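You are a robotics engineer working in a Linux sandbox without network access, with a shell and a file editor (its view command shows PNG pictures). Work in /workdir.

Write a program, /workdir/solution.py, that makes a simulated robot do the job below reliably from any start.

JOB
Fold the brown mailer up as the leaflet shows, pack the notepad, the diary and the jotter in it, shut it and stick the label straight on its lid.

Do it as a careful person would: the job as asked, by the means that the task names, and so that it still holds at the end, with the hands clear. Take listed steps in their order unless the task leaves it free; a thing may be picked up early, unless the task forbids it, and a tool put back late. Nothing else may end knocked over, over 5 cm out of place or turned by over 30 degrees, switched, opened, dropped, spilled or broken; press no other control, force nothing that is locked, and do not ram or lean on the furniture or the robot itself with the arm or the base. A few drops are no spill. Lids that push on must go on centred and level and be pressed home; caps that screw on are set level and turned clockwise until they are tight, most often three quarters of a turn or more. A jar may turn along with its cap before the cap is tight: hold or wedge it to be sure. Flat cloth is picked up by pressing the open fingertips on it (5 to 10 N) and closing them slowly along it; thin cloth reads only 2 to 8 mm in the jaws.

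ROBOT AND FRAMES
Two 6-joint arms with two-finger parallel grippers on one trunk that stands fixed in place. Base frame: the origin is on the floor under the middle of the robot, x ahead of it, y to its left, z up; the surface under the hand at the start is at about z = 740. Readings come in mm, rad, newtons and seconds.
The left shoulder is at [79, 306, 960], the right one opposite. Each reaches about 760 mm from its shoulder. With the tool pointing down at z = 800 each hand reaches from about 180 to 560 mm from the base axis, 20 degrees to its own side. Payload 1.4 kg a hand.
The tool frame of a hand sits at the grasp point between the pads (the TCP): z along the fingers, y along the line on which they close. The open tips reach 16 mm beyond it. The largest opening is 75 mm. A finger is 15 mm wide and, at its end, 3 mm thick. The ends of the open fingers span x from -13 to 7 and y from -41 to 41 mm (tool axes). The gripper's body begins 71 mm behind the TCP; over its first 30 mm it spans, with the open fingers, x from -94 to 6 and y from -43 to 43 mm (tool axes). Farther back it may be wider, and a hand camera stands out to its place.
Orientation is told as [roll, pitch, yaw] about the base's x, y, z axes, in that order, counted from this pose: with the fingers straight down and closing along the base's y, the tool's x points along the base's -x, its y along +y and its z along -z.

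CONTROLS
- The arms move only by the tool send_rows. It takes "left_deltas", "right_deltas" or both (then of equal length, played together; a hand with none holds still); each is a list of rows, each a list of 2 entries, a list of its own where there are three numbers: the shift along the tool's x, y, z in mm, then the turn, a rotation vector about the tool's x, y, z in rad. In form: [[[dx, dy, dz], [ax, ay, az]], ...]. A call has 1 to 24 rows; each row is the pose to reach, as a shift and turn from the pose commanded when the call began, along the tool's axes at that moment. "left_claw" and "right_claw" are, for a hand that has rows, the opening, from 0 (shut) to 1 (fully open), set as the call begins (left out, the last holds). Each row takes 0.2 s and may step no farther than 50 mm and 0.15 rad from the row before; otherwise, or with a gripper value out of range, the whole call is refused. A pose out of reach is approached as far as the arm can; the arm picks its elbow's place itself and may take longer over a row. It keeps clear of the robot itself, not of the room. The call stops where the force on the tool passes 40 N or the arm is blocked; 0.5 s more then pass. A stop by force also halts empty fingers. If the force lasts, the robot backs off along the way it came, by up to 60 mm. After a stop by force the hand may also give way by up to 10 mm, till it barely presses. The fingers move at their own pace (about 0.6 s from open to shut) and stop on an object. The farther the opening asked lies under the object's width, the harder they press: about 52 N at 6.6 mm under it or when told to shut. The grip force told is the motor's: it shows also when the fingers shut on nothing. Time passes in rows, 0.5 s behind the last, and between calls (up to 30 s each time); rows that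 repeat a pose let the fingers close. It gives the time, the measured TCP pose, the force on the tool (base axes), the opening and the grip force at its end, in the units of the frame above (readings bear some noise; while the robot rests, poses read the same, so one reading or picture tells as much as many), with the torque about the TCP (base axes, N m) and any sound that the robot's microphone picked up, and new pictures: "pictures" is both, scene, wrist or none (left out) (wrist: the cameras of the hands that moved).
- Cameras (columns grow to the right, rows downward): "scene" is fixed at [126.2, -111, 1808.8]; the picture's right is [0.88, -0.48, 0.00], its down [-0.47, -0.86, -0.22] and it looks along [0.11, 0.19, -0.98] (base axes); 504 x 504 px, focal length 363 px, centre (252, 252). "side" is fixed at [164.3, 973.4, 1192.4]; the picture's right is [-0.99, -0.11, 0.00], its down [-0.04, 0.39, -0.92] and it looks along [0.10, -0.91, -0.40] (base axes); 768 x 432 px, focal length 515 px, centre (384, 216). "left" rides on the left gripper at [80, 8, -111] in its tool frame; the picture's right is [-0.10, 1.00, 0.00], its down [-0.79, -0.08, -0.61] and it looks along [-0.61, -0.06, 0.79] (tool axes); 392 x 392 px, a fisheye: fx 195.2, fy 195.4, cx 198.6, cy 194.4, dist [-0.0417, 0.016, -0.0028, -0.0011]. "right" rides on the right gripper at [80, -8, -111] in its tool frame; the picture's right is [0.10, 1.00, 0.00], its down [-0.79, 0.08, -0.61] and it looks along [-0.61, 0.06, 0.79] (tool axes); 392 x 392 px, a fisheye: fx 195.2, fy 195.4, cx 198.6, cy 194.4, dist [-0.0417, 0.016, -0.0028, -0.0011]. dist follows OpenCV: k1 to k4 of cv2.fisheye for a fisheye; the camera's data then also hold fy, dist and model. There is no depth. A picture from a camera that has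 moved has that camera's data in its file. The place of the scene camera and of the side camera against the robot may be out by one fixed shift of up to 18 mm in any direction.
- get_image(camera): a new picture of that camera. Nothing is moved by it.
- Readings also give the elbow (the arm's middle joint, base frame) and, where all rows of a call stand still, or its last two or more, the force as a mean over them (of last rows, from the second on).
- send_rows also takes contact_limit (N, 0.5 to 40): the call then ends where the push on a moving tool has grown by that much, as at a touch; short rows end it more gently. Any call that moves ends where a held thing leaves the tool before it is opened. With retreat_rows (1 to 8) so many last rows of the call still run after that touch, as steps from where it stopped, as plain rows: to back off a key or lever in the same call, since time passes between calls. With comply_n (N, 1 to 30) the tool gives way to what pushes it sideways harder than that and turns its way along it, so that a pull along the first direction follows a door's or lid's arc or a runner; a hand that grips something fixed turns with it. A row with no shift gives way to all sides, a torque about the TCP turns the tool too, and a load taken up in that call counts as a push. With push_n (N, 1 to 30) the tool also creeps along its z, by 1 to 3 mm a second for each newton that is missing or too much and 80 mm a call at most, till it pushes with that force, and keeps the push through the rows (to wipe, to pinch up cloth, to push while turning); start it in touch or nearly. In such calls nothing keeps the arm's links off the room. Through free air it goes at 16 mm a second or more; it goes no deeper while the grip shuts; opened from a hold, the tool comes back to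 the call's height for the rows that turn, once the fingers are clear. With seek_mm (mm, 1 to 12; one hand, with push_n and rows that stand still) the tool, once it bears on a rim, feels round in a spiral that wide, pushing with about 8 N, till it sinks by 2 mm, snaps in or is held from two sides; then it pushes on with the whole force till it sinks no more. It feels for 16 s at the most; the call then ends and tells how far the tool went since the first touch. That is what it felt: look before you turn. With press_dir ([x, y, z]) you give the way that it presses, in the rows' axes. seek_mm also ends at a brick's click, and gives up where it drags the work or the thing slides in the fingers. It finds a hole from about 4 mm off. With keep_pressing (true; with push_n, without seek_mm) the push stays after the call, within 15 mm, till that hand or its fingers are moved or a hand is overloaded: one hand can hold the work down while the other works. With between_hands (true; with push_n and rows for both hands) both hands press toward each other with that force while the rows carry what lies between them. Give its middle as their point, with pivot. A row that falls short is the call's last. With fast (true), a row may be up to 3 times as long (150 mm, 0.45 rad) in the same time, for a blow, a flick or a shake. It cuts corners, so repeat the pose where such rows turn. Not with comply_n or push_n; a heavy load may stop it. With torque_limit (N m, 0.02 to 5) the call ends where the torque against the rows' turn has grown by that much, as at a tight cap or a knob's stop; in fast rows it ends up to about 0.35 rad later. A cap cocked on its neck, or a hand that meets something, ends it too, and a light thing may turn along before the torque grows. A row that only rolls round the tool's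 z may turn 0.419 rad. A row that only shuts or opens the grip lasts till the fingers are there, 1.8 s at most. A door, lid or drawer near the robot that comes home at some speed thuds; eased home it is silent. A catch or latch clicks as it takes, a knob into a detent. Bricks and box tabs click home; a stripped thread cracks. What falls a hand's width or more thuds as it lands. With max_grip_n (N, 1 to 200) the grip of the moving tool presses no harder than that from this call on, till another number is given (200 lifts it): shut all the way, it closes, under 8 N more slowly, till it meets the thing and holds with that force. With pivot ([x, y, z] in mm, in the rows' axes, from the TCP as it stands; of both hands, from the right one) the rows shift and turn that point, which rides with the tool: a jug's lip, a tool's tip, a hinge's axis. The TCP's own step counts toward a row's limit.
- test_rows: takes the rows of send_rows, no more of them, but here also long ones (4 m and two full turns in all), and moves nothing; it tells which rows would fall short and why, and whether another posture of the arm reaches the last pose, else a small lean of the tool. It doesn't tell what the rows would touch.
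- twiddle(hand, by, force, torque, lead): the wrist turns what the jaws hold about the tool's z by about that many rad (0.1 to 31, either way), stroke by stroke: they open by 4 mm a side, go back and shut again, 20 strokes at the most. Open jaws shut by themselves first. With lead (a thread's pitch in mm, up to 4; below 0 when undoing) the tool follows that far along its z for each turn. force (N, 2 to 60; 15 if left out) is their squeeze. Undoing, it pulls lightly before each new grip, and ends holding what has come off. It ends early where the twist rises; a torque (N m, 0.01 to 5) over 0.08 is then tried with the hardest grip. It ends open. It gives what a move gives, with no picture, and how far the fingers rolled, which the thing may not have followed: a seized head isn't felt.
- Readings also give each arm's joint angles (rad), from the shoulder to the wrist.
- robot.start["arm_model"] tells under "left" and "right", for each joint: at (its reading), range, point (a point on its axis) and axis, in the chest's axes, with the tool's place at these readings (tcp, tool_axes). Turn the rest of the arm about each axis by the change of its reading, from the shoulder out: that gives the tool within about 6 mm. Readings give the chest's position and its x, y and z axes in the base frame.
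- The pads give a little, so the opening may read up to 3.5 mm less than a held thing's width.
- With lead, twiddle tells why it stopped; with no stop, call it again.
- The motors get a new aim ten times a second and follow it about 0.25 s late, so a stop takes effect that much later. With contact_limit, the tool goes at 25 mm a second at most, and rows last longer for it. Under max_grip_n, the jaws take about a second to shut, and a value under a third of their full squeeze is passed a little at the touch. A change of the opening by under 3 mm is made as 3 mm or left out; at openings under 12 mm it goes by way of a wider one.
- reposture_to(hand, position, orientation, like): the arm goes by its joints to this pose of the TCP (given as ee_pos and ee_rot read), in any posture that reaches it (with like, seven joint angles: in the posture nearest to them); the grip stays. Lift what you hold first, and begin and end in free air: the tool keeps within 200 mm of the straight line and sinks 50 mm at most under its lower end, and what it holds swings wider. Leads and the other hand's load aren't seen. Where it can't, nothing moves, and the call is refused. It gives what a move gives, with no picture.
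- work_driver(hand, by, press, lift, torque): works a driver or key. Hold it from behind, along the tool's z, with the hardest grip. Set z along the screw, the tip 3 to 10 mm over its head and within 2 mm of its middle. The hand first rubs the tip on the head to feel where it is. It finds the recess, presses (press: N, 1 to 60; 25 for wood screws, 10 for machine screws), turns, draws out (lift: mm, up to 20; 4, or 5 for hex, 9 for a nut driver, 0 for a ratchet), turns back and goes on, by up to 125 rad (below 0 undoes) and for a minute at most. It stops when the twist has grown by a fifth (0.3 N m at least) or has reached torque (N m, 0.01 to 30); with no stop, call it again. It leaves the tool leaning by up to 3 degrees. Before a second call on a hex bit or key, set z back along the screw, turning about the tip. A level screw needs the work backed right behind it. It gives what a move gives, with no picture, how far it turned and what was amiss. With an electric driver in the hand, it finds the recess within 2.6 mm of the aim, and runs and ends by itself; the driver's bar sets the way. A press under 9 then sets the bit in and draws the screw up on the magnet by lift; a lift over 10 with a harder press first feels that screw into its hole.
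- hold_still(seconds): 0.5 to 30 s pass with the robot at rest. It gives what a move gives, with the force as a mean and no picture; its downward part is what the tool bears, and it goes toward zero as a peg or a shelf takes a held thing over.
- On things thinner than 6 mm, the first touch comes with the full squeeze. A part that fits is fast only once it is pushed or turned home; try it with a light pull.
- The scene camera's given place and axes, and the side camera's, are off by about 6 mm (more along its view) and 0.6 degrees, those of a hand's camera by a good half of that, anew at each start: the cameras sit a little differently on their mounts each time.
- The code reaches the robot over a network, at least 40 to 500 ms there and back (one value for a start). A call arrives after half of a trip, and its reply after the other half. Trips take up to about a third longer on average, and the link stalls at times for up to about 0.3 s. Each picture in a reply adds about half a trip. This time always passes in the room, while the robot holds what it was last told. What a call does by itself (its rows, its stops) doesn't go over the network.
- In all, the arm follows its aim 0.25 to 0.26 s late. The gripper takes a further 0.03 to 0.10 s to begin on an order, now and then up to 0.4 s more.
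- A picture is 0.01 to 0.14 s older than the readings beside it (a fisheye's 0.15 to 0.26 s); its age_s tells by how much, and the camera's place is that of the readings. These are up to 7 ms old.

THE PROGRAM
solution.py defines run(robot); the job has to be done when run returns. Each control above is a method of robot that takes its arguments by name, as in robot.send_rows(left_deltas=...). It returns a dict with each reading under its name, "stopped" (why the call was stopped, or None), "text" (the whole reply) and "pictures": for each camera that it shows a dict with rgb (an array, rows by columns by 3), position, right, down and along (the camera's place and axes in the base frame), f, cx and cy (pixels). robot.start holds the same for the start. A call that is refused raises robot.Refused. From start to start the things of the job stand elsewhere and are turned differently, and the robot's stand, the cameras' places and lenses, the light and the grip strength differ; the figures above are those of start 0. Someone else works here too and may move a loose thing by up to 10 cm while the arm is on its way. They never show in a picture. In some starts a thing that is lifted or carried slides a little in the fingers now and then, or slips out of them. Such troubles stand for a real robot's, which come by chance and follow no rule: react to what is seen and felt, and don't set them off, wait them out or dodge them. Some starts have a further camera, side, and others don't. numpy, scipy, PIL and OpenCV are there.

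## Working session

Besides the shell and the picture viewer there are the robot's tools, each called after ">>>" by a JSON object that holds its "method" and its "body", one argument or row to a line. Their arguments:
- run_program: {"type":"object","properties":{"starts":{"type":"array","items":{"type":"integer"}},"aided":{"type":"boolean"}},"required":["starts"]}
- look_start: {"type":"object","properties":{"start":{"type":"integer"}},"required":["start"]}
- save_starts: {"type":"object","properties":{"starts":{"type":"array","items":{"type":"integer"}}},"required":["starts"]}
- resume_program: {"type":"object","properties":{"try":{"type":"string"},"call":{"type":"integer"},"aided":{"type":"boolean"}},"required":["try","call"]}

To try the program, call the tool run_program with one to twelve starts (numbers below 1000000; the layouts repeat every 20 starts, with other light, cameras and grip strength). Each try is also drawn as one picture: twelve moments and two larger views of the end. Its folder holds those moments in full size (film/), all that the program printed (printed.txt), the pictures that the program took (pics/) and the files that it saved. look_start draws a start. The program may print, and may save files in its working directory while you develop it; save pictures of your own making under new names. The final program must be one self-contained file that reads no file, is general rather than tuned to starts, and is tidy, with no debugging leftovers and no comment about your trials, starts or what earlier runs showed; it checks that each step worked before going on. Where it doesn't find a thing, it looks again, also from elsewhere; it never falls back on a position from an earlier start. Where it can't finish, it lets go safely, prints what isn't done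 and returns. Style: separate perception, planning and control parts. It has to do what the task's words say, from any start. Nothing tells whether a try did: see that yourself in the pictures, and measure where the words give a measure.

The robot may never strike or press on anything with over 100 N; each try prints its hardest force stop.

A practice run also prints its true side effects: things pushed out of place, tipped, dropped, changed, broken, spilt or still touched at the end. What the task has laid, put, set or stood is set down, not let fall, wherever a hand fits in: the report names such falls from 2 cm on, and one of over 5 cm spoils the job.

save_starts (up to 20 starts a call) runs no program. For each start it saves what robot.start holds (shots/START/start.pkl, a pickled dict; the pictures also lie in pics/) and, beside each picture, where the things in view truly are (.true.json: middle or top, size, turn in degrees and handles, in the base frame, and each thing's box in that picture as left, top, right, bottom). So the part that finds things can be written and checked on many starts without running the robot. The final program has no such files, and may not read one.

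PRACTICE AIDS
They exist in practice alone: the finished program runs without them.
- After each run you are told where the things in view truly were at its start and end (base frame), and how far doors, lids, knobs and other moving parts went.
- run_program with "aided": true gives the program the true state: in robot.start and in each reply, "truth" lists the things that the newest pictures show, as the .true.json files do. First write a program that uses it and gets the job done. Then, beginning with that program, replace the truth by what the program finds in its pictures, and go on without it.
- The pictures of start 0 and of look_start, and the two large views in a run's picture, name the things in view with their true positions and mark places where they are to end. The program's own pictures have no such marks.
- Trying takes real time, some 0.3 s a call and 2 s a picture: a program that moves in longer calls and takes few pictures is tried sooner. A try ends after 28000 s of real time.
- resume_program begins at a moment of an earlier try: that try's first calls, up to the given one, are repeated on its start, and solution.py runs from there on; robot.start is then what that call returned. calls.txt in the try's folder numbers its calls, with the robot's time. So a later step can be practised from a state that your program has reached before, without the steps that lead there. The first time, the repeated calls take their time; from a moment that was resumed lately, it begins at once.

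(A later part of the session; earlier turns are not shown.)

>>> {"method": "run_program", "body": {
  "starts": [300,307,310,311,312,313,315,319,303,306,314,317],
  "aided": true
}}

```text
start 300: the program ran to its end; ended at 856 s after 520 calls; force stops 0; side effects: none; picture: runs/174_start300/film.png
truly, at the start (base frame, mm): brown mailer middle [283.0, 55.0, 741.0], turned -73.0 degrees; notepad middle [237.0, 468.0, 748.0], turned -161.0 degrees; brown mailer inside top [287.0, 56.0, 743.0], turned -73.0 degrees; diary middle [304.0, 347.0, 748.0], turned 148.0 degrees; jotter middle [506.0, 322.0, 748.0], turned -61.0 degrees; label middle [294.0, -278.0, 815.0], turned -73.0 degrees; brown mailer right outer wall middle [325.0, -76.0, 741.0], turned to 0.0 degrees (shut 90.0, open 0.0); brown mailer front wall middle [200.0, 28.0, 741.0], turned to 0.0 degrees (shut 90.0, open 0.0); brown mailer right front ear middle [240.0, -96.0, 741.0], turned to -0.0 degrees (shut 90.0, open 0.0); brown mailer right wall top middle [335.0, -107.0, 741.0], turned to 0.0 degrees (shut 90.0, open 0.0); brown mailer back wall middle [368.0, 81.0, 741.0], turned to -0.0 degrees (shut 90.0, open 0.0); brown mailer right back ear middle [406.0, -44.0, 741.0], turned to 0.0 degrees (shut 90.0, open 0.0); brown mailer right inner wall middle [344.0, -138.0, 741.0], turned to 0.0 degrees (shut 90.0, open 0.0); brown mailer left inner wall middle [223.0, 247.0, 741.0], turned to 0.0 degrees (shut 90.0, open 0.0); brown mailer left front ear middle [161.0, 154.0, 741.0], turned to -0.0 degrees (shut 90.0, open 0.0); brown mailer left outer wall middle [242.0, 186.0, 741.0], turned to 0.0 degrees (shut 90.0, open 0.0)
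truly, at the end (base frame, mm): brown mailer inside top [371.0, -2.0, 743.0], turned -90.0 degrees; label middle [358.0, -20.0, 799.0], turned -89.0 degrees; brown mailer lid middle [368.0, -2.0, 797.0], turned to 91.1 degrees (shut 90.0, open 0.0); brown mailer right wall top middle [367.0, -107.0, 800.0], turned to 85.5 degrees (shut 90.0, open 0.0); brown mailer back wall middle [426.0, -2.0, 771.0], turned to 91.2 degrees (shut 90.0, open 0.0); brown mailer left wall top middle [368.0, 104.0, 800.0], turned to 88.4 degrees (shut 90.0, open 0.0); brown mailer right inner wall middle [367.0, -103.0, 772.0], turned to 93.8 degrees (shut 90.0, open 0.0); brown mailer tuck flap middle [311.0, -1.0, 769.0], turned to 88.5 degrees (shut 90.0, open 0.0); brown mailer front wall middle [308.0, -1.0, 770.0], turned to 89.2 degrees (shut 90.0, open 0.0); brown mailer right outer wall middle [367.0, -110.0, 771.0], turned to 89.5 degrees (shut 90.0, open 0.0); brown mailer left inner wall middle [368.0, 100.0, 771.0], turned to 90.9 degrees (shut 90.0, open 0.0); brown mailer left outer wall middle [368.0, 107.0, 771.0], turned to 89.5 degrees (shut 90.0, open 0.0); label feeder middle [331.0, -267.0, 777.0], turned -73.0 degrees; leaflet middle [758.0, -22.0, 873.0], turned -90.0 degrees
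truly, parts that move: brown mailer right outer wall turns from 90 (shut) to 0 (open) degrees: 0 at the start, 0 to 90.5 on the way, 89.5 at the end; brown mailer front wall turns from 90 (shut) to 0 (open) degrees: 0 at the start, 0 to 162 on the way, 89.2 at the end; brown mailer right front ear turns from 90 (shut) to 0 (open) degrees: -0 at the start, -78.9 to 165.4 on the way, 89.5 at the end; brown mailer right wall top turns from 90 (shut) to 0 (open) degrees: 0 at the start, 0 to 98.2 on the way, 85.5 at the end; brown mailer back wall turns from 90 (shut) to 0 (open) degrees: -0 at the start, -0 to 92.3 on the way, 91.2 at the end; brown mailer right back ear turns from 90 (shut) to 0 (open) degrees: 0 at the start, 0 to 172 on the way, 89.5 at the end; brown mailer right inner wall turns from 90 (shut) to 0 (open) degrees: 0 at the start, 0 to 111.5 on the way, 93.8 at the end; brown mailer left inner wall turns from 90 (shut) to 0 (open) degrees: 0 at the start, 0 to 109.6 on the way, 90.9 at the end

start 307: the program ran to its end; ended at 830 s after 591 calls; force stops 0; side effects: none; picture: runs/174_start307/film.png
truly, at the start (base frame, mm): brown mailer middle [265.0, 85.0, 741.0], turned -102.0 degrees; notepad middle [542.0, 285.0, 748.0], turned 98.0 degrees; brown mailer inside top [269.0, 84.0, 743.0], turned -102.0 degrees; diary middle [421.0, 236.0, 748.0], turned -64.0 degrees; jotter middle [385.0, 360.0, 748.0], turned -20.0 degrees; label middle [347.0, -341.0, 815.0], turned -57.0 degrees; brown mailer right outer wall middle [238.0, -50.0, 741.0], turned to 0.0 degrees (shut 90.0, open 0.0); brown mailer right wall top middle [231.0, -81.0, 741.0], turned to 0.0 degrees (shut 90.0, open 0.0); brown mailer right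 back ear middle [324.0, -61.0, 741.0], turned to 0.0 degrees (shut 90.0, open 0.0); brown mailer left wall top middle [300.0, 252.0, 741.0], turned to 0.0 degrees (shut 90.0, open 0.0); brown mailer left outer wall middle [293.0, 220.0, 741.0], turned to 0.0 degrees (shut 90.0, open 0.0); brown mailer left inner wall middle [306.0, 283.0, 741.0], turned to 0.0 degrees (shut 90.0, open 0.0); brown mailer right inner wall middle [225.0, -112.0, 741.0], turned to 0.0 degrees (shut 90.0, open 0.0); brown mailer right front ear middle [154.0, -26.0, 741.0], turned to -0.0 degrees (shut 90.0, open 0.0); brown mailer left back ear middle [377.0, 196.0, 741.0], turned to 0.0 degrees (shut 90.0, open 0.0); brown mailer back wall middle [352.0, 67.0, 741.0], turned to -0.0 degrees (shut 90.0, open 0.0)
truly, at the end (base frame, mm): brown mailer inside top [419.0, -11.0, 743.0], turned -91.0 degrees; label middle [417.0, -34.0, 799.0], turned -91.0 degrees; brown mailer lid middle [415.0, -11.0, 797.0], turned to 91.3 degrees (shut 90.0, open 0.0); brown mailer right wall top middle [414.0, -117.0, 799.0], turned to 91.5 degrees (shut 90.0, open 0.0); brown mailer back wall middle [473.0, -12.0, 771.0], turned to 91.0 degrees (shut 90.0, open 0.0); brown mailer left wall top middle [416.0, 94.0, 799.0], turned to 91.8 degrees (shut 90.0, open 0.0); brown mailer tuck flap middle [358.0, -11.0, 769.0], turned to 88.2 degrees (shut 90.0, open 0.0); brown mailer front wall middle [355.0, -11.0, 770.0], turned to 89.4 degrees (shut 90.0, open 0.0); brown mailer right inner wall middle [414.0, -113.0, 771.0], turned to 87.8 degrees (shut 90.0, open 0.0); brown mailer right outer wall middle [414.0, -120.0, 771.0], turned to 89.5 degrees (shut 90.0, open 0.0); brown mailer left inner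 wall middle [416.0, 90.0, 771.0], turned to 87.5 degrees (shut 90.0, open 0.0); brown mailer left outer wall middle [416.0, 97.0, 771.0], turned to 89.5 degrees (shut 90.0, open 0.0); label feeder middle [379.0, -321.0, 777.0], turned -57.0 degrees; leaflet middle [734.0, 14.0, 873.0], turned -83.0 degrees
truly, parts that move: brown mailer right outer wall turns from 90 (shut) to 0 (open) degrees: 0 at the start, 0 to 90.5 on the way, 89.5 at the end; brown mailer right wall top turns from 90 (shut) to 0 (open) degrees: 0 at the start, 0 to 99.2 on the way, 91.5 at the end; brown mailer right back ear turns from 90 (shut) to 0 (open) degrees: 0 at the start, 0 to 171.8 on the way, 89.5 at the end; brown mailer left wall top turns from 90 (shut) to 0 (open) degrees: 0 at the start, 0 to 98 on the way, 91.8 at the end; brown mailer left outer wall turns from 90 (shut) to 0 (open) degrees: 0 at the start, 0 to 90.5 on the way, 89.5 at the end; brown mailer left inner wall turns from 90 (shut) to 0 (open) degrees: 0 at the start, 0 to 111.3 on the way, 87.5 at the end; brown mailer right inner wall turns from 90 (shut) to 0 (open) degrees: 0 at the start, 0 to 106.3 on the way, 87.8 at the end; brown mailer right front ear turns from 90 (shut) to 0 (open) degrees: -0 at the start, -78.8 to 170.4 on the way, 89.5 at the end

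start 310: the program ran to its end; ended at 927 s after 567 calls; force stops 0; side effects: none; picture: runs/174_start310/film.png
truly, at the start (base frame, mm): brown mailer middle [249.0, -35.0, 741.0], turned -81.0 degrees; notepad middle [499.0, 280.0, 748.0], turned -34.0 degrees; brown mailer inside top [253.0, -35.0, 743.0], turned -81.0 degrees; diary middle [220.0, 232.0, 748.0], turned 175.0 degrees; jotter middle [486.0, 165.0, 748.0], turned -14.0 degrees; label middle [357.0, -345.0, 815.0], turned -126.0 degrees; brown mailer left back ear middle [313.0, 108.0, 741.0], turned to 0.0 degrees (shut 90.0, open 0.0); brown mailer left wall top middle [222.0, 132.0, 741.0], turned to 0.0 degrees (shut 90.0, open 0.0); brown mailer left outer wall middle [227.0, 100.0, 741.0], turned to 0.0 degrees (shut 90.0, open 0.0); brown mailer left inner wall middle [217.0, 164.0, 741.0], turned to 0.0 degrees (shut 90.0, open 0.0); brown mailer left lid wing middle [403.0, 109.0, 741.0], turned to 0.0 degrees (shut 90.0, open 0.0); brown mailer right outer wall middle [270.0, -171.0, 741.0], turned to 0.0 degrees (shut 90.0, open 0.0); brown mailer back wall middle [336.0, -21.0, 741.0], turned to -0.0 degrees (shut 90.0, open 0.0); brown mailer right back ear middle [355.0, -151.0, 741.0], turned to 0.0 degrees (shut 90.0, open 0.0); brown mailer front wall middle [162.0, -49.0, 741.0], turned to 0.0 degrees (shut 90.0, open 0.0); brown mailer right wall top middle [275.0, -203.0, 741.0], turned to 0.0 degrees (shut 90.0, open 0.0)
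truly, at the end (base frame, mm): brown mailer inside top [360.0, 8.0, 743.0], turned -93.0 degrees; label middle [357.0, -13.0, 799.0], turned -92.0 degrees; brown mailer lid middle [357.0, 8.0, 797.0], turned to 91.2 degrees (shut 90.0, open 0.0); brown mailer right wall top middle [350.0, -97.0, 800.0], turned to 88.9 degrees (shut 90.0, open 0.0); brown mailer back wall middle [415.0, 5.0, 771.0], turned to 91.1 degrees (shut 90.0, open 0.0); brown mailer left wall top middle [362.0, 113.0, 799.0], turned to 92.1 degrees (shut 90.0, open 0.0); brown mailer right lid wing middle [351.0, -84.0, 776.0], turned to 103.2 degrees (shut 90.0, open 0.0); brown mailer tuck flap middle [300.0, 11.0, 769.0], turned to 88.4 degrees (shut 90.0, open 0.0); brown mailer front wall middle [297.0, 11.0, 770.0], turned to 89.3 degrees (shut 90.0, open 0.0); brown mailer right inner wall middle [350.0, -93.0, 771.0], turned to 90.4 degrees (shut 90.0, open 0.0); brown mailer right outer wall middle [350.0, -100.0, 771.0], turned to 89.5 degrees (shut 90.0, open 0.0); brown mailer left inner wall middle [362.0, 109.0, 771.0], turned to 87.2 degrees (shut 90.0, open 0.0); brown mailer left outer wall middle [362.0, 116.0, 771.0], turned to 89.5 degrees (shut 90.0, open 0.0); label feeder middle [388.0, -368.0, 777.0], turned -126.0 degrees; leaflet middle [740.0, -122.0, 873.0], turned -84.0 degrees
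truly, parts that move: brown mailer left back ear turns from 90 (shut) to 0 (open) degrees: 0 at the start, 0 to 172 on the way, 89.5 at the end; brown mailer left wall top turns from 90 (shut) to 0 (open) degrees: 0 at the start, 0 to 98.2 on the way, 92.1 at the end; brown mailer left outer wall turns from 90 (shut) to 0 (open) degrees: 0 at the start, 0 to 90.5 on the way, 89.5 at the end; brown mailer left inner wall turns from 90 (shut) to 0 (open) degrees: 0 at the start, 0 to 110.4 on the way, 87.2 at the end; brown mailer left lid wing turns from 90 (shut) to 0 (open) degrees: 0 at the start, 0 to 172 on the way, 102.3 at the end; brown mailer right outer wall turns from 90 (shut) to 0 (open) degrees: 0 at the start, 0 to 90.5 on the way, 89.5 at the end; brown mailer back wall turns from 90 (shut) to 0 (open) degrees: -0 at the start, -0 to 92.3 on the way, 91.1 at the end; brown mailer right back ear turns from 90 (shut) to 0 (open) degrees: 0 at the start, 0 to 172 on the way, 89.5 at the end

start 311: the program ran to its end; ended at 893 s after 563 calls; force stops 0; side effects: none; picture: runs/174_start311/film.png
truly, at the start (base frame, mm): brown mailer middle [311.0, -78.0, 741.0], turned -88.0 degrees; notepad middle [530.0, 156.0, 748.0], turned -173.0 degrees; brown mailer inside top [315.0, -78.0, 743.0], turned -88.0 degrees; diary middle [258.0, 266.0, 748.0], turned 30.0 degrees; jotter middle [434.0, 324.0, 748.0], turned -120.0 degrees; label middle [398.0, -483.0, 815.0], turned -56.0 degrees; brown mailer front wall middle [223.0, -81.0, 741.0], turned to 0.0 degrees (shut 90.0, open 0.0); brown mailer back wall middle [399.0, -74.0, 741.0], turned to -0.0 degrees (shut 90.0, open 0.0); brown mailer right outer wall middle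 [316.0, -215.0, 741.0], turned to 0.0 degrees (shut 90.0, open 0.0); brown mailer left inner wall middle [303.0, 124.0, 741.0], turned to 0.0 degrees (shut 90.0, open 0.0); brown mailer right front ear middle [229.0, -212.0, 741.0], turned to -0.0 degrees (shut 90.0, open 0.0); brown mailer right back ear middle [403.0, -205.0, 741.0], turned to 0.0 degrees (shut 90.0, open 0.0); brown mailer right wall top middle [318.0, -247.0, 741.0], turned to 0.0 degrees (shut 90.0, open 0.0); brown mailer left wall top middle [304.0, 92.0, 741.0], turned to 0.0 degrees (shut 90.0, open 0.0); brown mailer left outer wall middle [305.0, 60.0, 741.0], turned to 0.0 degrees (shut 90.0, open 0.0); brown mailer right inner wall middle [319.0, -279.0, 741.0], turned to 0.0 degrees (shut 90.0, open 0.0)
truly, at the end (base frame, mm): brown mailer inside top [372.0, -3.0, 743.0], turned -78.0 degrees; label middle [361.0, -22.0, 799.0], turned -74.0 degrees; brown mailer lid middle [368.0, -4.0, 797.0], turned to 91.2 degrees (shut 90.0, open 0.0); brown mailer back wall middle [425.0, 8.0, 771.0], turned to 91.1 degrees (shut 90.0, open 0.0); brown mailer right wall top middle [390.0, -107.0, 800.0], turned to 88.8 degrees (shut 90.0, open 0.0); brown mailer left wall top middle [345.0, 99.0, 799.0], turned to 93.2 degrees (shut 90.0, open 0.0); brown mailer tuck flap middle [313.0, -16.0, 769.0], turned to 88.4 degrees (shut 90.0, open 0.0); brown mailer front wall middle [310.0, -17.0, 770.0], turned to 89.3 degrees (shut 90.0, open 0.0); brown mailer left lid wing middle [348.0, 86.0, 776.0], turned to 102.3 degrees (shut 90.0, open 0.0); brown mailer right inner wall middle [390.0, -103.0, 771.0], turned to 90.5 degrees (shut 90.0, open 0.0); brown mailer right outer wall middle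 [391.0, -110.0, 771.0], turned to 89.5 degrees (shut 90.0, open 0.0); brown mailer left inner wall middle [346.0, 95.0, 771.0], turned to 86.1 degrees (shut 90.0, open 0.0); brown mailer left outer wall middle [345.0, 102.0, 771.0], turned to 89.5 degrees (shut 90.0, open 0.0); label feeder middle [429.0, -462.0, 777.0], turned -56.0 degrees; leaflet middle [723.0, -131.0, 873.0], turned -85.0 degrees
truly, parts that move: brown mailer front wall turns from 90 (shut) to 0 (open) degrees: 0 at the start, 0 to 162 on the way, 89.3 at the end; brown mailer back wall turns from 90 (shut) to 0 (open) degrees: -0 at the start, -0 to 92.3 on the way, 91.1 at the end; brown mailer right outer wall turns from 90 (shut) to 0 (open) degrees: 0 at the start, 0 to 90.5 on the way, 89.5 at the end; brown mailer left inner wall turns from 90 (shut) to 0 (open) degrees: 0 at the start, 0 to 109.8 on the way, 86.1 at the end; brown mailer right front ear turns from 90 (shut) to 0 (open) degrees: -0 at the start, -78.9 to 172 on the way, 89.5 at the end; brown mailer right back ear turns from 90 (shut) to 0 (open) degrees: 0 at the start, 0 to 172 on the way, 89.5 at the end; brown mailer right wall top turns from 90 (shut) to 0 (open) degrees: 0 at the start, 0 to 98.2 on the way, 88.8 at the end; brown mailer left wall top turns from 90 (shut) to 0 (open) degrees: 0 at the start, 0 to 98.2 on the way, 93.2 at the end

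start 312: the program ran to its end; ended at 995 s after 542 calls; force stops 0; side effects: none; picture: runs/174_start312/film.png
truly, at the start (base frame, mm): brown mailer middle [310.0, -102.0, 741.0], turned -79.0 degrees; notepad middle [219.0, 289.0, 748.0], turned 153.0 degrees; brown mailer inside top [314.0, -101.0, 743.0], turned -79.0 degrees; diary middle [435.0, 223.0, 748.0], turned 27.0 degrees; jotter middle [569.0, 172.0, 748.0], turned 1.0 degrees; label middle [361.0, -398.0, 815.0], turned -120.0 degrees; brown mailer right outer wall middle [338.0, -237.0, 741.0], turned to 0.0 degrees (shut 90.0, open 0.0); brown mailer right wall top middle [344.0, -268.0, 741.0], turned to 0.0 degrees (shut 90.0, open 0.0); brown mailer right back ear middle [421.0, -213.0, 741.0], turned to 0.0 degrees (shut 90.0, open 0.0); brown mailer right inner wall middle [350.0, -300.0, 741.0], turned to 0.0 degrees (shut 90.0, open 0.0); brown mailer right front ear middle [251.0, -248.0, 741.0], turned to -0.0 degrees (shut 90.0, open 0.0); brown mailer back wall middle [397.0, -84.0, 741.0], turned to -0.0 degrees (shut 90.0, open 0.0); brown mailer front wall middle [224.0, -119.0, 741.0], turned to 0.0 degrees (shut 90.0, open 0.0); brown mailer right lid wing middle [506.0, -183.0, 741.0], turned to 0.0 degrees (shut 90.0, open 0.0); brown mailer lid middle [481.0, -67.0, 741.0], turned to -0.0 degrees (shut 90.0, open 0.0); label feeder middle [394.0, -417.0, 777.0], turned -120.0 degrees
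truly, at the end (base frame, mm): brown mailer inside top [374.0, -1.0, 743.0], turned -92.0 degrees; label middle [373.0, -22.0, 799.0], turned -92.0 degrees; brown mailer lid middle [370.0, -1.0, 797.0], turned to 91.1 degrees (shut 90.0, open 0.0); brown mailer right wall top middle [367.0, -106.0, 799.0], turned to 90.9 degrees (shut 90.0, open 0.0); brown mailer back wall middle [428.0, -3.0, 771.0], turned to 91.2 degrees (shut 90.0, open 0.0); brown mailer left wall top middle [373.0, 104.0, 800.0], turned to 89.2 degrees (shut 90.0, open 0.0); brown mailer right lid wing middle [367.0, -93.0, 776.0], turned to 103.3 degrees (shut 90.0, open 0.0); brown mailer right inner wall middle [367.0, -103.0, 771.0], turned to 88.4 degrees (shut 90.0, open 0.0); brown mailer tuck flap middle [314.0, 0.0, 769.0], turned to 88.4 degrees (shut 90.0, open 0.0); brown mailer front wall middle [311.0, 1.0, 770.0], turned to 89.2 degrees (shut 90.0, open 0.0); brown mailer right outer wall middle [367.0, -110.0, 771.0], turned to 89.5 degrees (shut 90.0, open 0.0); brown mailer left inner wall middle [373.0, 100.0, 771.0], turned to 90.1 degrees (shut 90.0, open 0.0); brown mailer left outer wall middle [373.0, 107.0, 771.0], turned to 89.5 degrees (shut 90.0, open 0.0); label feeder middle [394.0, -417.0, 777.0], turned -120.0 degrees; leaflet middle [704.0, -149.0, 873.0], turned -93.0 degrees
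truly, parts that move: brown mailer right outer wall turns from 90 (shut) to 0 (open) degrees: 0 at the start, 0 to 90.5 on the way, 89.5 at the end; brown mailer right wall top turns from 90 (shut) to 0 (open) degrees: 0 at the start, 0 to 98.2 on the way, 90.9 at the end; brown mailer right back ear turns from 90 (shut) to 0 (open) degrees: 0 at the start, 0 to 172 on the way, 89.5 at the end; brown mailer right inner wall turns from 90 (shut) to 0 (open) degrees: 0 at the start, 0 to 110.3 on the way, 88.4 at the end; brown mailer right front ear turns from 90 (shut) to 0 (open) degrees: -0 at the start, -78.8 to 172 on the way, 89.5 at the end; brown mailer back wall turns from 90 (shut) to 0 (open) degrees: -0 at the start, -0 to 92.3 on the way, 91.2 at the end; brown mailer front wall turns from 90 (shut) to 0 (open) degrees: 0 at the start, 0 to 161.8 on the way, 89.2 at the end; brown mailer right lid wing turns from 90 (shut) to 0 (open) degrees: 0 at the start, 0 to 172 on the way, 103.3 at the end

start 313: the program ran to its end; ended at 1035 s after 575 calls; force stops 0; side effects: none; picture: runs/174_start313/film.png
truly, at the start (base frame, mm): brown mailer middle [289.0, -46.0, 741.0], turned -97.0 degrees; notepad middle [358.0, 457.0, 748.0], turned 13.0 degrees; brown mailer inside top [293.0, -46.0, 743.0], turned -97.0 degrees; diary middle [345.0, 317.0, 748.0], turned 82.0 degrees; jotter middle [448.0, 310.0, 748.0], turned 53.0 degrees; label middle [386.0, -309.0, 815.0], turned -70.0 degrees; brown mailer front wall middle [202.0, -34.0, 741.0], turned to 0.0 degrees (shut 90.0, open 0.0); brown mailer left inner wall middle [315.0, 154.0, 741.0], turned to 0.0 degrees (shut 90.0, open 0.0); brown mailer back wall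 middle [377.0, -57.0, 741.0], turned to -0.0 degrees (shut 90.0, open 0.0); brown mailer right outer wall middle [272.0, -182.0, 741.0], turned to 0.0 degrees (shut 90.0, open 0.0); brown mailer right front ear middle [186.0, -165.0, 741.0], turned to -0.0 degrees (shut 90.0, open 0.0); brown mailer left wall top middle [311.0, 123.0, 741.0], turned to 0.0 degrees (shut 90.0, open 0.0); brown mailer left outer wall middle [307.0, 91.0, 741.0], turned to 0.0 degrees (shut 90.0, open 0.0); brown mailer right wall top middle [268.0, -214.0, 741.0], turned to 0.0 degrees (shut 90.0, open 0.0); brown mailer left front ear middle [220.0, 95.0, 741.0], turned to -0.0 degrees (shut 90.0, open 0.0); brown mailer right back ear middle [358.0, -187.0, 741.0], turned to 0.0 degrees (shut 90.0, open 0.0)
truly, at the end (base frame, mm): brown mailer middle [345.0, -9.0, 741.0], turned -91.0 degrees; brown mailer inside top [349.0, -9.0, 743.0], turned -91.0 degrees; label middle [348.0, -30.0, 799.0], turned -91.0 degrees; brown mailer lid middle [346.0, -9.0, 797.0], turned to 91.2 degrees (shut 90.0, open 0.0); brown mailer right wall top middle [344.0, -114.0, 799.0], turned to 91.4 degrees (shut 90.0, open 0.0); brown mailer back wall middle [404.0, -10.0, 771.0], turned to 91.1 degrees (shut 90.0, open 0.0); brown mailer left wall top middle [347.0, 96.0, 800.0], turned to 88.6 degrees (shut 90.0, open 0.0); brown mailer tuck flap middle [289.0, -8.0, 769.0], turned to 88.4 degrees (shut 90.0, open 0.0); brown mailer front wall middle [286.0, -8.0, 770.0], turned to 89.3 degrees (shut 90.0, open 0.0); brown mailer right inner wall middle [344.0, -110.0, 771.0], turned to 87.9 degrees (shut 90.0, open 0.0); brown mailer right outer wall middle [344.0, -117.0, 771.0], turned to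 89.5 degrees (shut 90.0, open 0.0); brown mailer left inner wall middle [347.0, 93.0, 771.0], turned to 90.7 degrees (shut 90.0, open 0.0); brown mailer left outer wall middle [347.0, 100.0, 771.0], turned to 89.5 degrees (shut 90.0, open 0.0); label feeder middle [422.0, -296.0, 777.0], turned -70.0 degrees; leaflet middle [736.0, 24.0, 873.0], turned -81.0 degrees
truly, parts that move: brown mailer front wall turns from 90 (shut) to 0 (open) degrees: 0 at the start, 0 to 162.1 on the way, 89.3 at the end; brown mailer left inner wall turns from 90 (shut) to 0 (open) degrees: 0 at the start, 0 to 111.3 on the way, 90.7 at the end; brown mailer back wall turns from 90 (shut) to 0 (open) degrees: -0 at the start, -0 to 92.3 on the way, 91.1 at the end; brown mailer right outer wall turns from 90 (shut) to 0 (open) degrees: 0 at the start, 0 to 90.5 on the way, 89.5 at the end; brown mailer right front ear turns from 90 (shut) to 0 (open) degrees: -0 at the start, -78.9 to 172 on the way, 89.5 at the end; brown mailer left wall top turns from 90 (shut) to 0 (open) degrees: 0 at the start, 0 to 98.3 on the way, 88.6 at the end; brown mailer left outer wall turns from 90 (shut) to 0 (open) degrees: 0 at the start, 0 to 90.5 on the way, 89.5 at the end; brown mailer right wall top turns from 90 (shut) to 0 (open) degrees: 0 at the start, 0 to 98.1 on the way, 91.4 at the end

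start 315: the program ran to its end; ended at 1011 s after 668 calls; force stops 3, the hardest at 40 N; side effects: none; picture: runs/174_start315/film.png
truly, at the start (base frame, mm): brown mailer middle [322.0, -11.0, 741.0], turned -82.0 degrees; notepad middle [342.0, 322.0, 748.0], turned -13.0 degrees; brown mailer inside top [326.0, -10.0, 743.0], turned -82.0 degrees; diary middle [472.0, 390.0, 748.0], turned 6.0 degrees; jotter middle [472.0, 270.0, 748.0], turned -127.0 degrees; label middle [506.0, -268.0, 815.0], turned -88.0 degrees; brown mailer left inner wall middle [295.0, 189.0, 741.0], turned to 0.0 degrees (shut 90.0, open 0.0); brown mailer right outer wall middle [341.0, -147.0, 741.0], turned to 0.0 degrees (shut 90.0, open 0.0); brown mailer left wall top middle [299.0, 157.0, 741.0], turned to 0.0 degrees (shut 90.0, open 0.0); brown mailer right front ear middle [254.0, -153.0, 741.0], turned to -0.0 degrees (shut 90.0, open 0.0); brown mailer front wall middle [235.0, -23.0, 741.0], turned to 0.0 degrees (shut 90.0, open 0.0); brown mailer right wall top middle [345.0, -179.0, 741.0], turned to 0.0 degrees (shut 90.0, open 0.0); brown mailer right back ear middle [426.0, -129.0, 741.0], turned to 0.0 degrees (shut 90.0, open 0.0); brown mailer left outer wall middle [304.0, 125.0, 741.0], turned to 0.0 degrees (shut 90.0, open 0.0); brown mailer back wall middle [410.0, 1.0, 741.0], turned to -0.0 degrees (shut 90.0, open 0.0); brown mailer right inner wall middle [350.0, -211.0, 741.0], turned to 0.0 degrees (shut 90.0, open 0.0)
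truly, at the end (base frame, mm): brown mailer middle [343.0, -9.0, 741.0], turned -92.0 degrees; brown mailer inside top [347.0, -9.0, 743.0], turned -92.0 degrees; label middle [344.0, -32.0, 799.0], turned -91.0 degrees; brown mailer lid middle [343.0, -9.0, 797.0], turned to 91.1 degrees (shut 90.0, open 0.0); brown mailer back wall middle [401.0, -10.0, 771.0], turned to 91.2 degrees (shut 90.0, open 0.0); brown mailer right wall top middle [340.0, -114.0, 800.0], turned to 87.2 degrees (shut 90.0, open 0.0); brown mailer left wall top middle [346.0, 96.0, 800.0], turned to 89.6 degrees (shut 90.0, open 0.0); brown mailer tuck flap middle [287.0, -7.0, 769.0], turned to 88.5 degrees (shut 90.0, open 0.0); brown mailer front wall middle [284.0, -7.0, 770.0], turned to 89.2 degrees (shut 90.0, open 0.0); brown mailer right inner wall middle [340.0, -110.0, 771.0], turned to 92.1 degrees (shut 90.0, open 0.0); brown mailer right outer wall middle [340.0, -117.0, 771.0], turned to 89.5 degrees (shut 90.0, open 0.0); brown mailer left inner wall middle [346.0, 93.0, 771.0], turned to 89.7 degrees (shut 90.0, open 0.0); brown mailer left outer wall middle [346.0, 100.0, 771.0], turned to 89.5 degrees (shut 90.0, open 0.0); label feeder middle [544.0, -267.0, 777.0], turned -88.0 degrees; leaflet middle [779.0, -4.0, 873.0], turned -97.0 degrees
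truly, parts that move: brown mailer left inner wall turns from 90 (shut) to 0 (open) degrees: 0 at the start, 0 to 111.5 on the way, 89.7 at the end; brown mailer right outer wall turns from 90 (shut) to 0 (open) degrees: 0 at the start, 0 to 90.5 on the way, 89.5 at the end; brown mailer left wall top turns from 90 (shut) to 0 (open) degrees: 0 at the start, -0.1 to 98.2 on the way, 89.6 at the end; brown mailer right front ear turns from 90 (shut) to 0 (open) degrees: -0 at the start, -78.9 to 172 on the way, 89.5 at the end; brown mailer front wall turns from 90 (shut) to 0 (open) degrees: 0 at the start, 0 to 162.1 on the way, 89.2 at the end; brown mailer right wall top turns from 90 (shut) to 0 (open) degrees: 0 at the start, -0.1 to 98.2 on the way, 87.2 at the end; brown mailer right back ear turns from 90 (shut) to 0 (open) degrees: 0 at the start, -1.4 to 171.8 on the way, 89.5 at the end; brown mailer left outer wall turns from 90 (shut) to 0 (open) degrees: 0 at the start, 0 to 90.5 on the way, 89.5 at the end

start 319: the program ran to its end; ended at 753 s after 523 calls; force stops 0; side effects: none; picture: runs/174_start319/film.png
truly, at the start (base frame, mm): brown mailer middle [267.0, 75.0, 741.0], turned -116.0 degrees; notepad middle [458.0, 469.0, 748.0], turned 93.0 degrees; brown mailer inside top [270.0, 74.0, 743.0], turned -116.0 degrees; diary middle [322.0, 385.0, 748.0], turned -47.0 degrees; jotter middle [518.0, 335.0, 748.0], turned -90.0 degrees; label middle [333.0, -298.0, 815.0], turned -70.0 degrees; brown mailer right back ear middle [287.0, -80.0, 741.0], turned to 0.0 degrees (shut 90.0, open 0.0); brown mailer right outer wall middle [206.0, -48.0, 741.0], turned to 0.0 degrees (shut 90.0, open 0.0); brown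 mailer back wall middle [346.0, 37.0, 741.0], turned to -0.0 degrees (shut 90.0, open 0.0); brown mailer right wall top middle [192.0, -77.0, 741.0], turned to 0.0 degrees (shut 90.0, open 0.0); brown mailer right inner wall middle [178.0, -106.0, 741.0], turned to 0.0 degrees (shut 90.0, open 0.0); brown mailer right lid wing middle [372.0, -108.0, 741.0], turned to 0.0 degrees (shut 90.0, open 0.0); brown mailer right front ear middle [131.0, -4.0, 741.0], turned to -0.0 degrees (shut 90.0, open 0.0); brown mailer lid middle [423.0, -1.0, 741.0], turned to -0.0 degrees (shut 90.0, open 0.0); brown mailer front wall middle [188.0, 114.0, 741.0], turned to 0.0 degrees (shut 90.0, open 0.0); brown mailer left inner wall middle [355.0, 257.0, 741.0], turned to 0.0 degrees (shut 90.0, open 0.0)
truly, at the end (base frame, mm): brown mailer inside top [398.0, 0.0, 743.0], turned -87.0 degrees; label middle [392.0, -19.0, 799.0], turned -86.0 degrees; brown mailer lid middle [394.0, 0.0, 797.0], turned to 91.4 degrees (shut 90.0, open 0.0); brown mailer right wall top middle [399.0, -105.0, 800.0], turned to 87.7 degrees (shut 90.0, open 0.0); brown mailer back wall middle [452.0, 3.0, 771.0], turned to 90.9 degrees (shut 90.0, open 0.0); brown mailer left wall top middle [388.0, 105.0, 799.0], turned to 92.8 degrees (shut 90.0, open 0.0); brown mailer tuck flap middle [337.0, -3.0, 769.0], turned to 88.2 degrees (shut 90.0, open 0.0); brown mailer front wall middle [334.0, -3.0, 770.0], turned to 89.4 degrees (shut 90.0, open 0.0); brown mailer right inner wall middle [399.0, -101.0, 771.0], turned to 91.6 degrees (shut 90.0, open 0.0); brown mailer right outer wall middle [399.0, -108.0, 771.0], turned to 89.5 degrees (shut 90.0, open 0.0); brown mailer left inner wall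 middle [388.0, 101.0, 771.0], turned to 86.5 degrees (shut 90.0, open 0.0); brown mailer left outer wall middle [388.0, 108.0, 771.0], turned to 89.5 degrees (shut 90.0, open 0.0); brown mailer left front ear middle [355.0, 103.0, 769.0], turned to 89.5 degrees (shut 90.0, open 0.0); label feeder middle [368.0, -285.0, 777.0], turned -70.0 degrees; leaflet middle [742.0, 140.0, 873.0], turned -86.0 degrees
truly, parts that move: brown mailer right back ear turns from 90 (shut) to 0 (open) degrees: 0 at the start, 0 to 172 on the way, 89.5 at the end; brown mailer right outer wall turns from 90 (shut) to 0 (open) degrees: 0 at the start, 0 to 90.5 on the way, 89.5 at the end; brown mailer back wall turns from 90 (shut) to 0 (open) degrees: -0 at the start, -0 to 92.3 on the way, 90.9 at the end; brown mailer right wall top turns from 90 (shut) to 0 (open) degrees: 0 at the start, 0 to 98.3 on the way, 87.7 at the end; brown mailer right inner wall turns from 90 (shut) to 0 (open) degrees: 0 at the start, 0 to 108.4 on the way, 91.6 at the end; brown mailer right lid wing turns from 90 (shut) to 0 (open) degrees: 0 at the start, -1.3 to 172 on the way, 103.2 at the end; brown mailer right front ear turns from 90 (shut) to 0 (open) degrees: -0 at the start, -78.8 to 172 on the way, 89.5 at the end; brown mailer lid turns from 90 (shut) to 0 (open) degrees: -0 at the start, -1.1 to 91.5 on the way, 91.4 at the end

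start 303: the program ran to its end; ended at 824 s after 513 calls; force stops 0; side effects: none; picture: runs/174_start303/film.png
truly, at the start (base frame, mm): brown mailer middle [353.0, 103.0, 741.0], turned -89.0 degrees; notepad middle [314.0, 564.0, 748.0], turned 166.0 degrees; brown mailer inside top [357.0, 104.0, 743.0], turned -89.0 degrees; diary middle [454.0, 553.0, 748.0], turned -152.0 degrees; jotter middle [511.0, 375.0, 748.0], turned 42.0 degrees; label middle [245.0, -223.0, 815.0], turned -55.0 degrees; brown mailer right front ear middle [269.0, -29.0, 741.0], turned to -0.0 degrees (shut 90.0, open 0.0); brown mailer front wall middle [265.0, 102.0, 741.0], turned to 0.0 degrees (shut 90.0, open 0.0); brown mailer right outer wall middle [356.0, -34.0, 741.0], turned to -0.0 degrees (shut 90.0, open 0.0); brown mailer right wall top middle [356.0, -66.0, 741.0], turned to 0.0 degrees (shut 90.0, open 0.0); brown mailer right inner wall middle [357.0, -98.0, 741.0], turned to 0.0 degrees (shut 90.0, open 0.0); brown mailer left inner wall middle [350.0, 305.0, 741.0], turned to 0.0 degrees (shut 90.0, open 0.0); brown mailer left wall top middle [350.0, 273.0, 741.0], turned to 0.0 degrees (shut 90.0, open 0.0); brown mailer right back ear middle [442.0, -26.0, 741.0], turned to 0.0 degrees (shut 90.0, open 0.0); label feeder middle [276.0, -201.0, 777.0], turned -55.0 degrees; brown mailer left outer wall middle [351.0, 241.0, 741.0], turned to -0.0 degrees (shut 90.0, open 0.0)
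truly, at the end (base frame, mm): brown mailer inside top [445.0, 64.0, 743.0], turned -86.0 degrees; label middle [436.0, 46.0, 799.0], turned -84.0 degrees; brown mailer lid middle [441.0, 64.0, 797.0], turned to 91.2 degrees (shut 90.0, open 0.0); brown mailer right wall top middle [449.0, -41.0, 800.0], turned to 84.2 degrees (shut 90.0, open 0.0); brown mailer back wall middle [499.0, 68.0, 771.0], turned to 91.1 degrees (shut 90.0, open 0.0); brown mailer left wall top middle [433.0, 169.0, 799.0], turned to 92.1 degrees (shut 90.0, open 0.0); brown mailer right inner wall middle [448.0, -37.0, 772.0], turned to 95.1 degrees (shut 90.0, open 0.0); brown mailer tuck flap middle [384.0, 60.0, 769.0], turned to 88.3 degrees (shut 90.0, open 0.0); brown mailer front wall middle [381.0, 60.0, 770.0], turned to 89.4 degrees (shut 90.0, open 0.0); brown mailer right outer wall middle [449.0, -44.0, 771.0], turned to 89.5 degrees (shut 90.0, open 0.0); brown mailer left lid wing middle [434.0, 156.0, 776.0], turned to 102.5 degrees (shut 90.0, open 0.0); brown mailer left inner wall middle [433.0, 165.0, 771.0], turned to 87.2 degrees (shut 90.0, open 0.0); brown mailer left outer wall middle [432.0, 172.0, 771.0], turned to 89.5 degrees (shut 90.0, open 0.0); label feeder middle [276.0, -201.0, 777.0], turned -55.0 degrees; leaflet middle [744.0, 55.0, 873.0], turned -89.0 degrees
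truly, parts that move: brown mailer right front ear turns from 90 (shut) to 0 (open) degrees: -0 at the start, -78.8 to 170.7 on the way, 89.5 at the end; brown mailer front wall turns from 90 (shut) to 0 (open) degrees: 0 at the start, 0 to 161.6 on the way, 89.4 at the end; brown mailer right outer wall turns from 90 (shut) to 0 (open) degrees: -0 at the start, -0 to 90.5 on the way, 89.5 at the end; brown mailer right wall top turns from 90 (shut) to 0 (open) degrees: 0 at the start, 0 to 98.1 on the way, 84.2 at the end; brown mailer right inner wall turns from 90 (shut) to 0 (open) degrees: 0 at the start, 0 to 104.6 on the way, 95.1 at the end; brown mailer left inner wall turns from 90 (shut) to 0 (open) degrees: 0 at the start, 0 to 108.7 on the way, 87.2 at the end; brown mailer left wall top turns from 90 (shut) to 0 (open) degrees: 0 at the start, 0 to 98.3 on the way, 92.1 at the end; brown mailer right back ear turns from 90 (shut) to 0 (open) degrees: 0 at the start, 0 to 172 on the way, 89.5 at the end

start 306: the program ran to its end; ended at 830 s after 558 calls; force stops 1, the hardest at 40 N; side effects: none; picture: runs/174_start306/film.png
truly, at the start (base frame, mm): brown mailer middle [308.0, 43.0, 741.0], turned -94.0 degrees; notepad middle [228.0, 411.0, 748.0], turned -172.0 degrees; brown mailer inside top [312.0, 43.0, 743.0], turned -94.0 degrees; diary middle [419.0, 458.0, 748.0], turned -47.0 degrees; jotter middle [546.0, 340.0, 748.0], turned 119.0 degrees; label middle [406.0, -203.0, 815.0], turned -95.0 degrees; brown mailer front wall middle [221.0, 48.0, 741.0], turned to 0.0 degrees (shut 90.0, open 0.0); brown mailer right front ear middle [213.0, -82.0, 741.0], turned to -0.0 degrees (shut 90.0, open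 0.0); brown mailer right outer wall middle [299.0, -94.0, 741.0], turned to 0.0 degrees (shut 90.0, open 0.0); brown mailer back wall middle [396.0, 37.0, 741.0], turned to -0.0 degrees (shut 90.0, open 0.0); brown mailer left front ear middle [230.0, 179.0, 741.0], turned to -0.0 degrees (shut 90.0, open 0.0); brown mailer left inner wall middle [321.0, 244.0, 741.0], turned to 0.0 degrees (shut 90.0, open 0.0); brown mailer left outer wall middle [317.0, 180.0, 741.0], turned to 0.0 degrees (shut 90.0, open 0.0); brown mailer right wall top middle [297.0, -127.0, 741.0], turned to 0.0 degrees (shut 90.0, open 0.0); brown mailer left wall top middle [319.0, 212.0, 741.0], turned to 0.0 degrees (shut 90.0, open 0.0); brown mailer right back ear middle [386.0, -93.0, 741.0], turned to 0.0 degrees (shut 90.0, open 0.0)
truly, at the end (base frame, mm): brown mailer inside top [345.0, 27.0, 743.0], turned -91.0 degrees; label middle [343.0, 5.0, 799.0], turned -91.0 degrees; brown mailer lid middle [341.0, 27.0, 797.0], turned to 91.0 degrees (shut 90.0, open 0.0); brown mailer right wall top middle [339.0, -78.0, 800.0], turned to 88.7 degrees (shut 90.0, open 0.0); brown mailer back wall middle [399.0, 26.0, 771.0], turned to 91.3 degrees (shut 90.0, open 0.0); brown mailer left wall top middle [343.0, 132.0, 800.0], turned to 87.2 degrees (shut 90.0, open 0.0); brown mailer tuck flap middle [285.0, 28.0, 769.0], turned to 88.5 degrees (shut 90.0, open 0.0); brown mailer front wall middle [282.0, 28.0, 770.0], turned to 89.1 degrees (shut 90.0, open 0.0); brown mailer right inner wall middle [339.0, -74.0, 771.0], turned to 90.6 degrees (shut 90.0, open 0.0); brown mailer right outer wall middle [339.0, -82.0, 771.0], turned to 89.5 degrees (shut 90.0, open 0.0); brown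 mailer left inner wall middle [343.0, 128.0, 771.0], turned to 92.1 degrees (shut 90.0, open 0.0); brown mailer left outer wall middle [343.0, 135.0, 771.0], turned to 89.5 degrees (shut 90.0, open 0.0); label feeder middle [443.0, -207.0, 777.0], turned -95.0 degrees; leaflet middle [755.0, 53.0, 873.0], turned -94.0 degrees
truly, parts that move: brown mailer front wall turns from 90 (shut) to 0 (open) degrees: 0 at the start, 0 to 162.1 on the way, 89.1 at the end; brown mailer right front ear turns from 90 (shut) to 0 (open) degrees: -0 at the start, -78.9 to 170 on the way, 89.5 at the end; brown mailer right outer wall turns from 90 (shut) to 0 (open) degrees: 0 at the start, 0 to 90.5 on the way, 89.5 at the end; brown mailer back wall turns from 90 (shut) to 0 (open) degrees: -0 at the start, -0 to 92.3 on the way, 91.3 at the end; brown mailer left front ear turns from 90 (shut) to 0 (open) degrees: -0 at the start, -78.9 to 172 on the way, 89.5 at the end; brown mailer left inner wall turns from 90 (shut) to 0 (open) degrees: 0 at the start, 0 to 111.2 on the way, 92.1 at the end; brown mailer left outer wall turns from 90 (shut) to 0 (open) degrees: 0 at the start, 0 to 90.5 on the way, 89.5 at the end; brown mailer right wall top turns from 90 (shut) to 0 (open) degrees: 0 at the start, 0 to 98.1 on the way, 88.7 at the end

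start 314: the program ran to its end; ended at 820 s after 530 calls; force stops 0; side effects: none; picture: runs/174_start314/film.png
truly, at the start (base frame, mm): brown mailer middle [360.0, 73.0, 741.0], turned -90.0 degrees; notepad middle [290.0, 380.0, 748.0], turned -83.0 degrees; brown mailer inside top [364.0, 72.0, 743.0], turned -90.0 degrees; diary middle [402.0, 365.0, 748.0], turned 111.0 degrees; jotter middle [539.0, 346.0, 748.0], turned -61.0 degrees; label middle [404.0, -226.0, 815.0], turned -97.0 degrees; brown mailer left front ear middle [274.0, 204.0, 741.0], turned to -0.0 degrees (shut 90.0, open 0.0); brown mailer left wall top middle [361.0, 242.0, 741.0], turned to 0.0 degrees (shut 90.0, open 0.0); brown mailer left inner wall middle [361.0, 274.0, 741.0], turned to 0.0 degrees (shut 90.0, open 0.0); brown mailer left outer wall middle [361.0, 210.0, 741.0], turned to -0.0 degrees (shut 90.0, open 0.0); label feeder middle [442.0, -230.0, 777.0], turned -97.0 degrees; brown mailer left back ear middle [447.0, 203.0, 741.0], turned to 0.0 degrees (shut 90.0, open 0.0); brown mailer front wall middle [272.0, 73.0, 741.0], turned to 0.0 degrees (shut 90.0, open 0.0); brown mailer right inner wall middle [359.0, -129.0, 741.0], turned to 0.0 degrees (shut 90.0, open 0.0); brown mailer back wall middle [448.0, 72.0, 741.0], turned to -0.0 degrees (shut 90.0, open 0.0); brown mailer left lid wing middle [536.0, 190.0, 741.0], turned to 0.0 degrees (shut 90.0, open 0.0)
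truly, at the end (base frame, mm): brown mailer middle [355.0, 6.0, 741.0], turned -91.0 degrees; brown mailer inside top [359.0, 6.0, 743.0], turned -91.0 degrees; label middle [357.0, -15.0, 800.0], turned -91.0 degrees; brown mailer lid middle [356.0, 6.0, 797.0], turned to 91.1 degrees (shut 90.0, open 0.0); brown mailer back wall middle [414.0, 5.0, 771.0], turned to 91.2 degrees (shut 90.0, open 0.0); brown mailer right wall top middle [354.0, -99.0, 799.0], turned to 90.6 degrees (shut 90.0, open 0.0); brown mailer left wall top middle [357.0, 111.0, 800.0], turned to 89.7 degrees (shut 90.0, open 0.0); brown mailer right lid wing middle [354.0, -86.0, 776.0], turned to 103.2 degrees (shut 90.0, open 0.0); brown mailer tuck flap middle [299.0, 7.0, 769.0], turned to 88.5 degrees (shut 90.0, open 0.0); brown mailer front wall middle [296.0, 7.0, 770.0], turned to 89.2 degrees (shut 90.0, open 0.0); brown mailer right inner wall middle [354.0, -95.0, 771.0], turned to 88.7 degrees (shut 90.0, open 0.0); brown mailer right outer wall middle [354.0, -103.0, 771.0], turned to 89.5 degrees (shut 90.0, open 0.0); brown mailer left inner wall middle [357.0, 107.0, 771.0], turned to 89.6 degrees (shut 90.0, open 0.0); brown mailer left outer wall middle [357.0, 115.0, 771.0], turned to 89.5 degrees (shut 90.0, open 0.0); label feeder middle [442.0, -230.0, 777.0], turned -96.0 degrees; leaflet middle [792.0, 124.0, 873.0], turned -94.0 degrees
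truly, parts that move: brown mailer left front ear turns from 90 (shut) to 0 (open) degrees: -0 at the start, -78.8 to 166.4 on the way, 89.5 at the end; brown mailer left wall top turns from 90 (shut) to 0 (open) degrees: 0 at the start, 0 to 98.5 on the way, 89.7 at the end; brown mailer left inner wall turns from 90 (shut) to 0 (open) degrees: 0 at the start, 0 to 111 on the way, 89.6 at the end; brown mailer left outer wall turns from 90 (shut) to 0 (open) degrees: -0 at the start, -0 to 90.5 on the way, 89.5 at the end; brown mailer left back ear turns from 90 (shut) to 0 (open) degrees: 0 at the start, 0 to 171.8 on the way, 89.5 at the end; brown mailer front wall turns from 90 (shut) to 0 (open) degrees: 0 at the start, 0 to 161.6 on the way, 89.2 at the end; brown mailer right inner wall turns from 90 (shut) to 0 (open) degrees: 0 at the start, 0 to 109.3 on the way, 88.7 at the end; brown mailer back wall turns from 90 (shut) to 0 (open) degrees: -0 at the start, -0 to 92.3 on the way, 91.2 at the end

start 317: the program ran to its end; ended at 909 s after 564 calls; force stops 0; side effects: none; picture: runs/174_start317/film.png
truly, at the start (base frame, mm): brown mailer middle [413.0, 83.0, 741.0], turned -108.0 degrees; notepad middle [314.0, 399.0, 748.0], turned 102.0 degrees; brown mailer inside top [416.0, 82.0, 743.0], turned -108.0 degrees; diary middle [488.0, 427.0, 748.0], turned 89.0 degrees; jotter middle [627.0, 350.0, 748.0], turned -63.0 degrees; label middle [421.0, -219.0, 815.0], turned -97.0 degrees; brown mailer right front ear middle [290.0, -15.0, 741.0], turned to -0.0 degrees (shut 90.0, open 0.0); brown mailer right outer wall middle [370.0, -47.0, 741.0], turned to 0.0 degrees (shut 90.0, open 0.0); brown mailer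 right wall top middle [361.0, -78.0, 741.0], turned to 0.0 degrees (shut 90.0, open 0.0); brown mailer right inner wall middle [351.0, -108.0, 741.0], turned to 0.0 degrees (shut 90.0, open 0.0); brown mailer left front ear middle [370.0, 235.0, 741.0], turned to -0.0 degrees (shut 90.0, open 0.0); brown mailer front wall middle [329.0, 110.0, 741.0], turned to 0.0 degrees (shut 90.0, open 0.0); brown mailer right back ear middle [455.0, -68.0, 741.0], turned to 0.0 degrees (shut 90.0, open 0.0); brown mailer left outer wall middle [455.0, 214.0, 741.0], turned to 0.0 degrees (shut 90.0, open 0.0); brown mailer left wall top middle [465.0, 245.0, 741.0], turned to 0.0 degrees (shut 90.0, open 0.0); brown mailer left inner wall middle [474.0, 275.0, 741.0], turned to 0.0 degrees (shut 90.0, open 0.0)
truly, at the end (base frame, mm): brown mailer inside top [361.0, 19.0, 743.0], turned -94.0 degrees; label middle [357.0, -4.0, 799.0], turned -93.0 degrees; brown mailer lid middle [357.0, 19.0, 797.0], turned to 91.0 degrees (shut 90.0, open 0.0); brown mailer right wall top middle [349.0, -86.0, 799.0], turned to 92.2 degrees (shut 90.0, open 0.0); brown mailer back wall middle [415.0, 15.0, 771.0], turned to 91.3 degrees (shut 90.0, open 0.0); brown mailer left wall top middle [364.0, 124.0, 799.0], turned to 93.6 degrees (shut 90.0, open 0.0); brown mailer right lid wing middle [350.0, -73.0, 776.0], turned to 103.2 degrees (shut 90.0, open 0.0); brown mailer tuck flap middle [301.0, 23.0, 769.0], turned to 88.6 degrees (shut 90.0, open 0.0); brown mailer front wall middle [298.0, 23.0, 770.0], turned to 89.1 degrees (shut 90.0, open 0.0); brown mailer right inner wall middle [350.0, -82.0, 771.0], turned to 87.1 degrees (shut 90.0, open 0.0); brown mailer right outer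 wall middle [349.0, -89.0, 771.0], turned to 89.5 degrees (shut 90.0, open 0.0); brown mailer left inner wall middle [364.0, 120.0, 771.0], turned to 85.7 degrees (shut 90.0, open 0.0); brown mailer left outer wall middle [365.0, 127.0, 771.0], turned to 89.5 degrees (shut 90.0, open 0.0); label feeder middle [459.0, -223.0, 777.0], turned -97.0 degrees; leaflet middle [809.0, 6.0, 873.0], turned -87.0 degrees
truly, parts that move: brown mailer right front ear turns from 90 (shut) to 0 (open) degrees: -0 at the start, -78.8 to 169.5 on the way, 89.5 at the end; brown mailer right outer wall turns from 90 (shut) to 0 (open) degrees: 0 at the start, 0 to 90.5 on the way, 89.5 at the end; brown mailer right wall top turns from 90 (shut) to 0 (open) degrees: 0 at the start, 0 to 98.2 on the way, 92.2 at the end; brown mailer right inner wall turns from 90 (shut) to 0 (open) degrees: 0 at the start, 0 to 112.2 on the way, 87.1 at the end; brown mailer left front ear turns from 90 (shut) to 0 (open) degrees: -0 at the start, -78.8 to 171.5 on the way, 89.5 at the end; brown mailer front wall turns from 90 (shut) to 0 (open) degrees: 0 at the start, 0 to 162 on the way, 89.1 at the end; brown mailer right back ear turns from 90 (shut) to 0 (open) degrees: 0 at the start, 0 to 171.8 on the way, 89.5 at the end; brown mailer left outer wall turns from 90 (shut) to 0 (open) degrees: 0 at the start, -0.2 to 90.5 on the way, 89.5 at the end
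```

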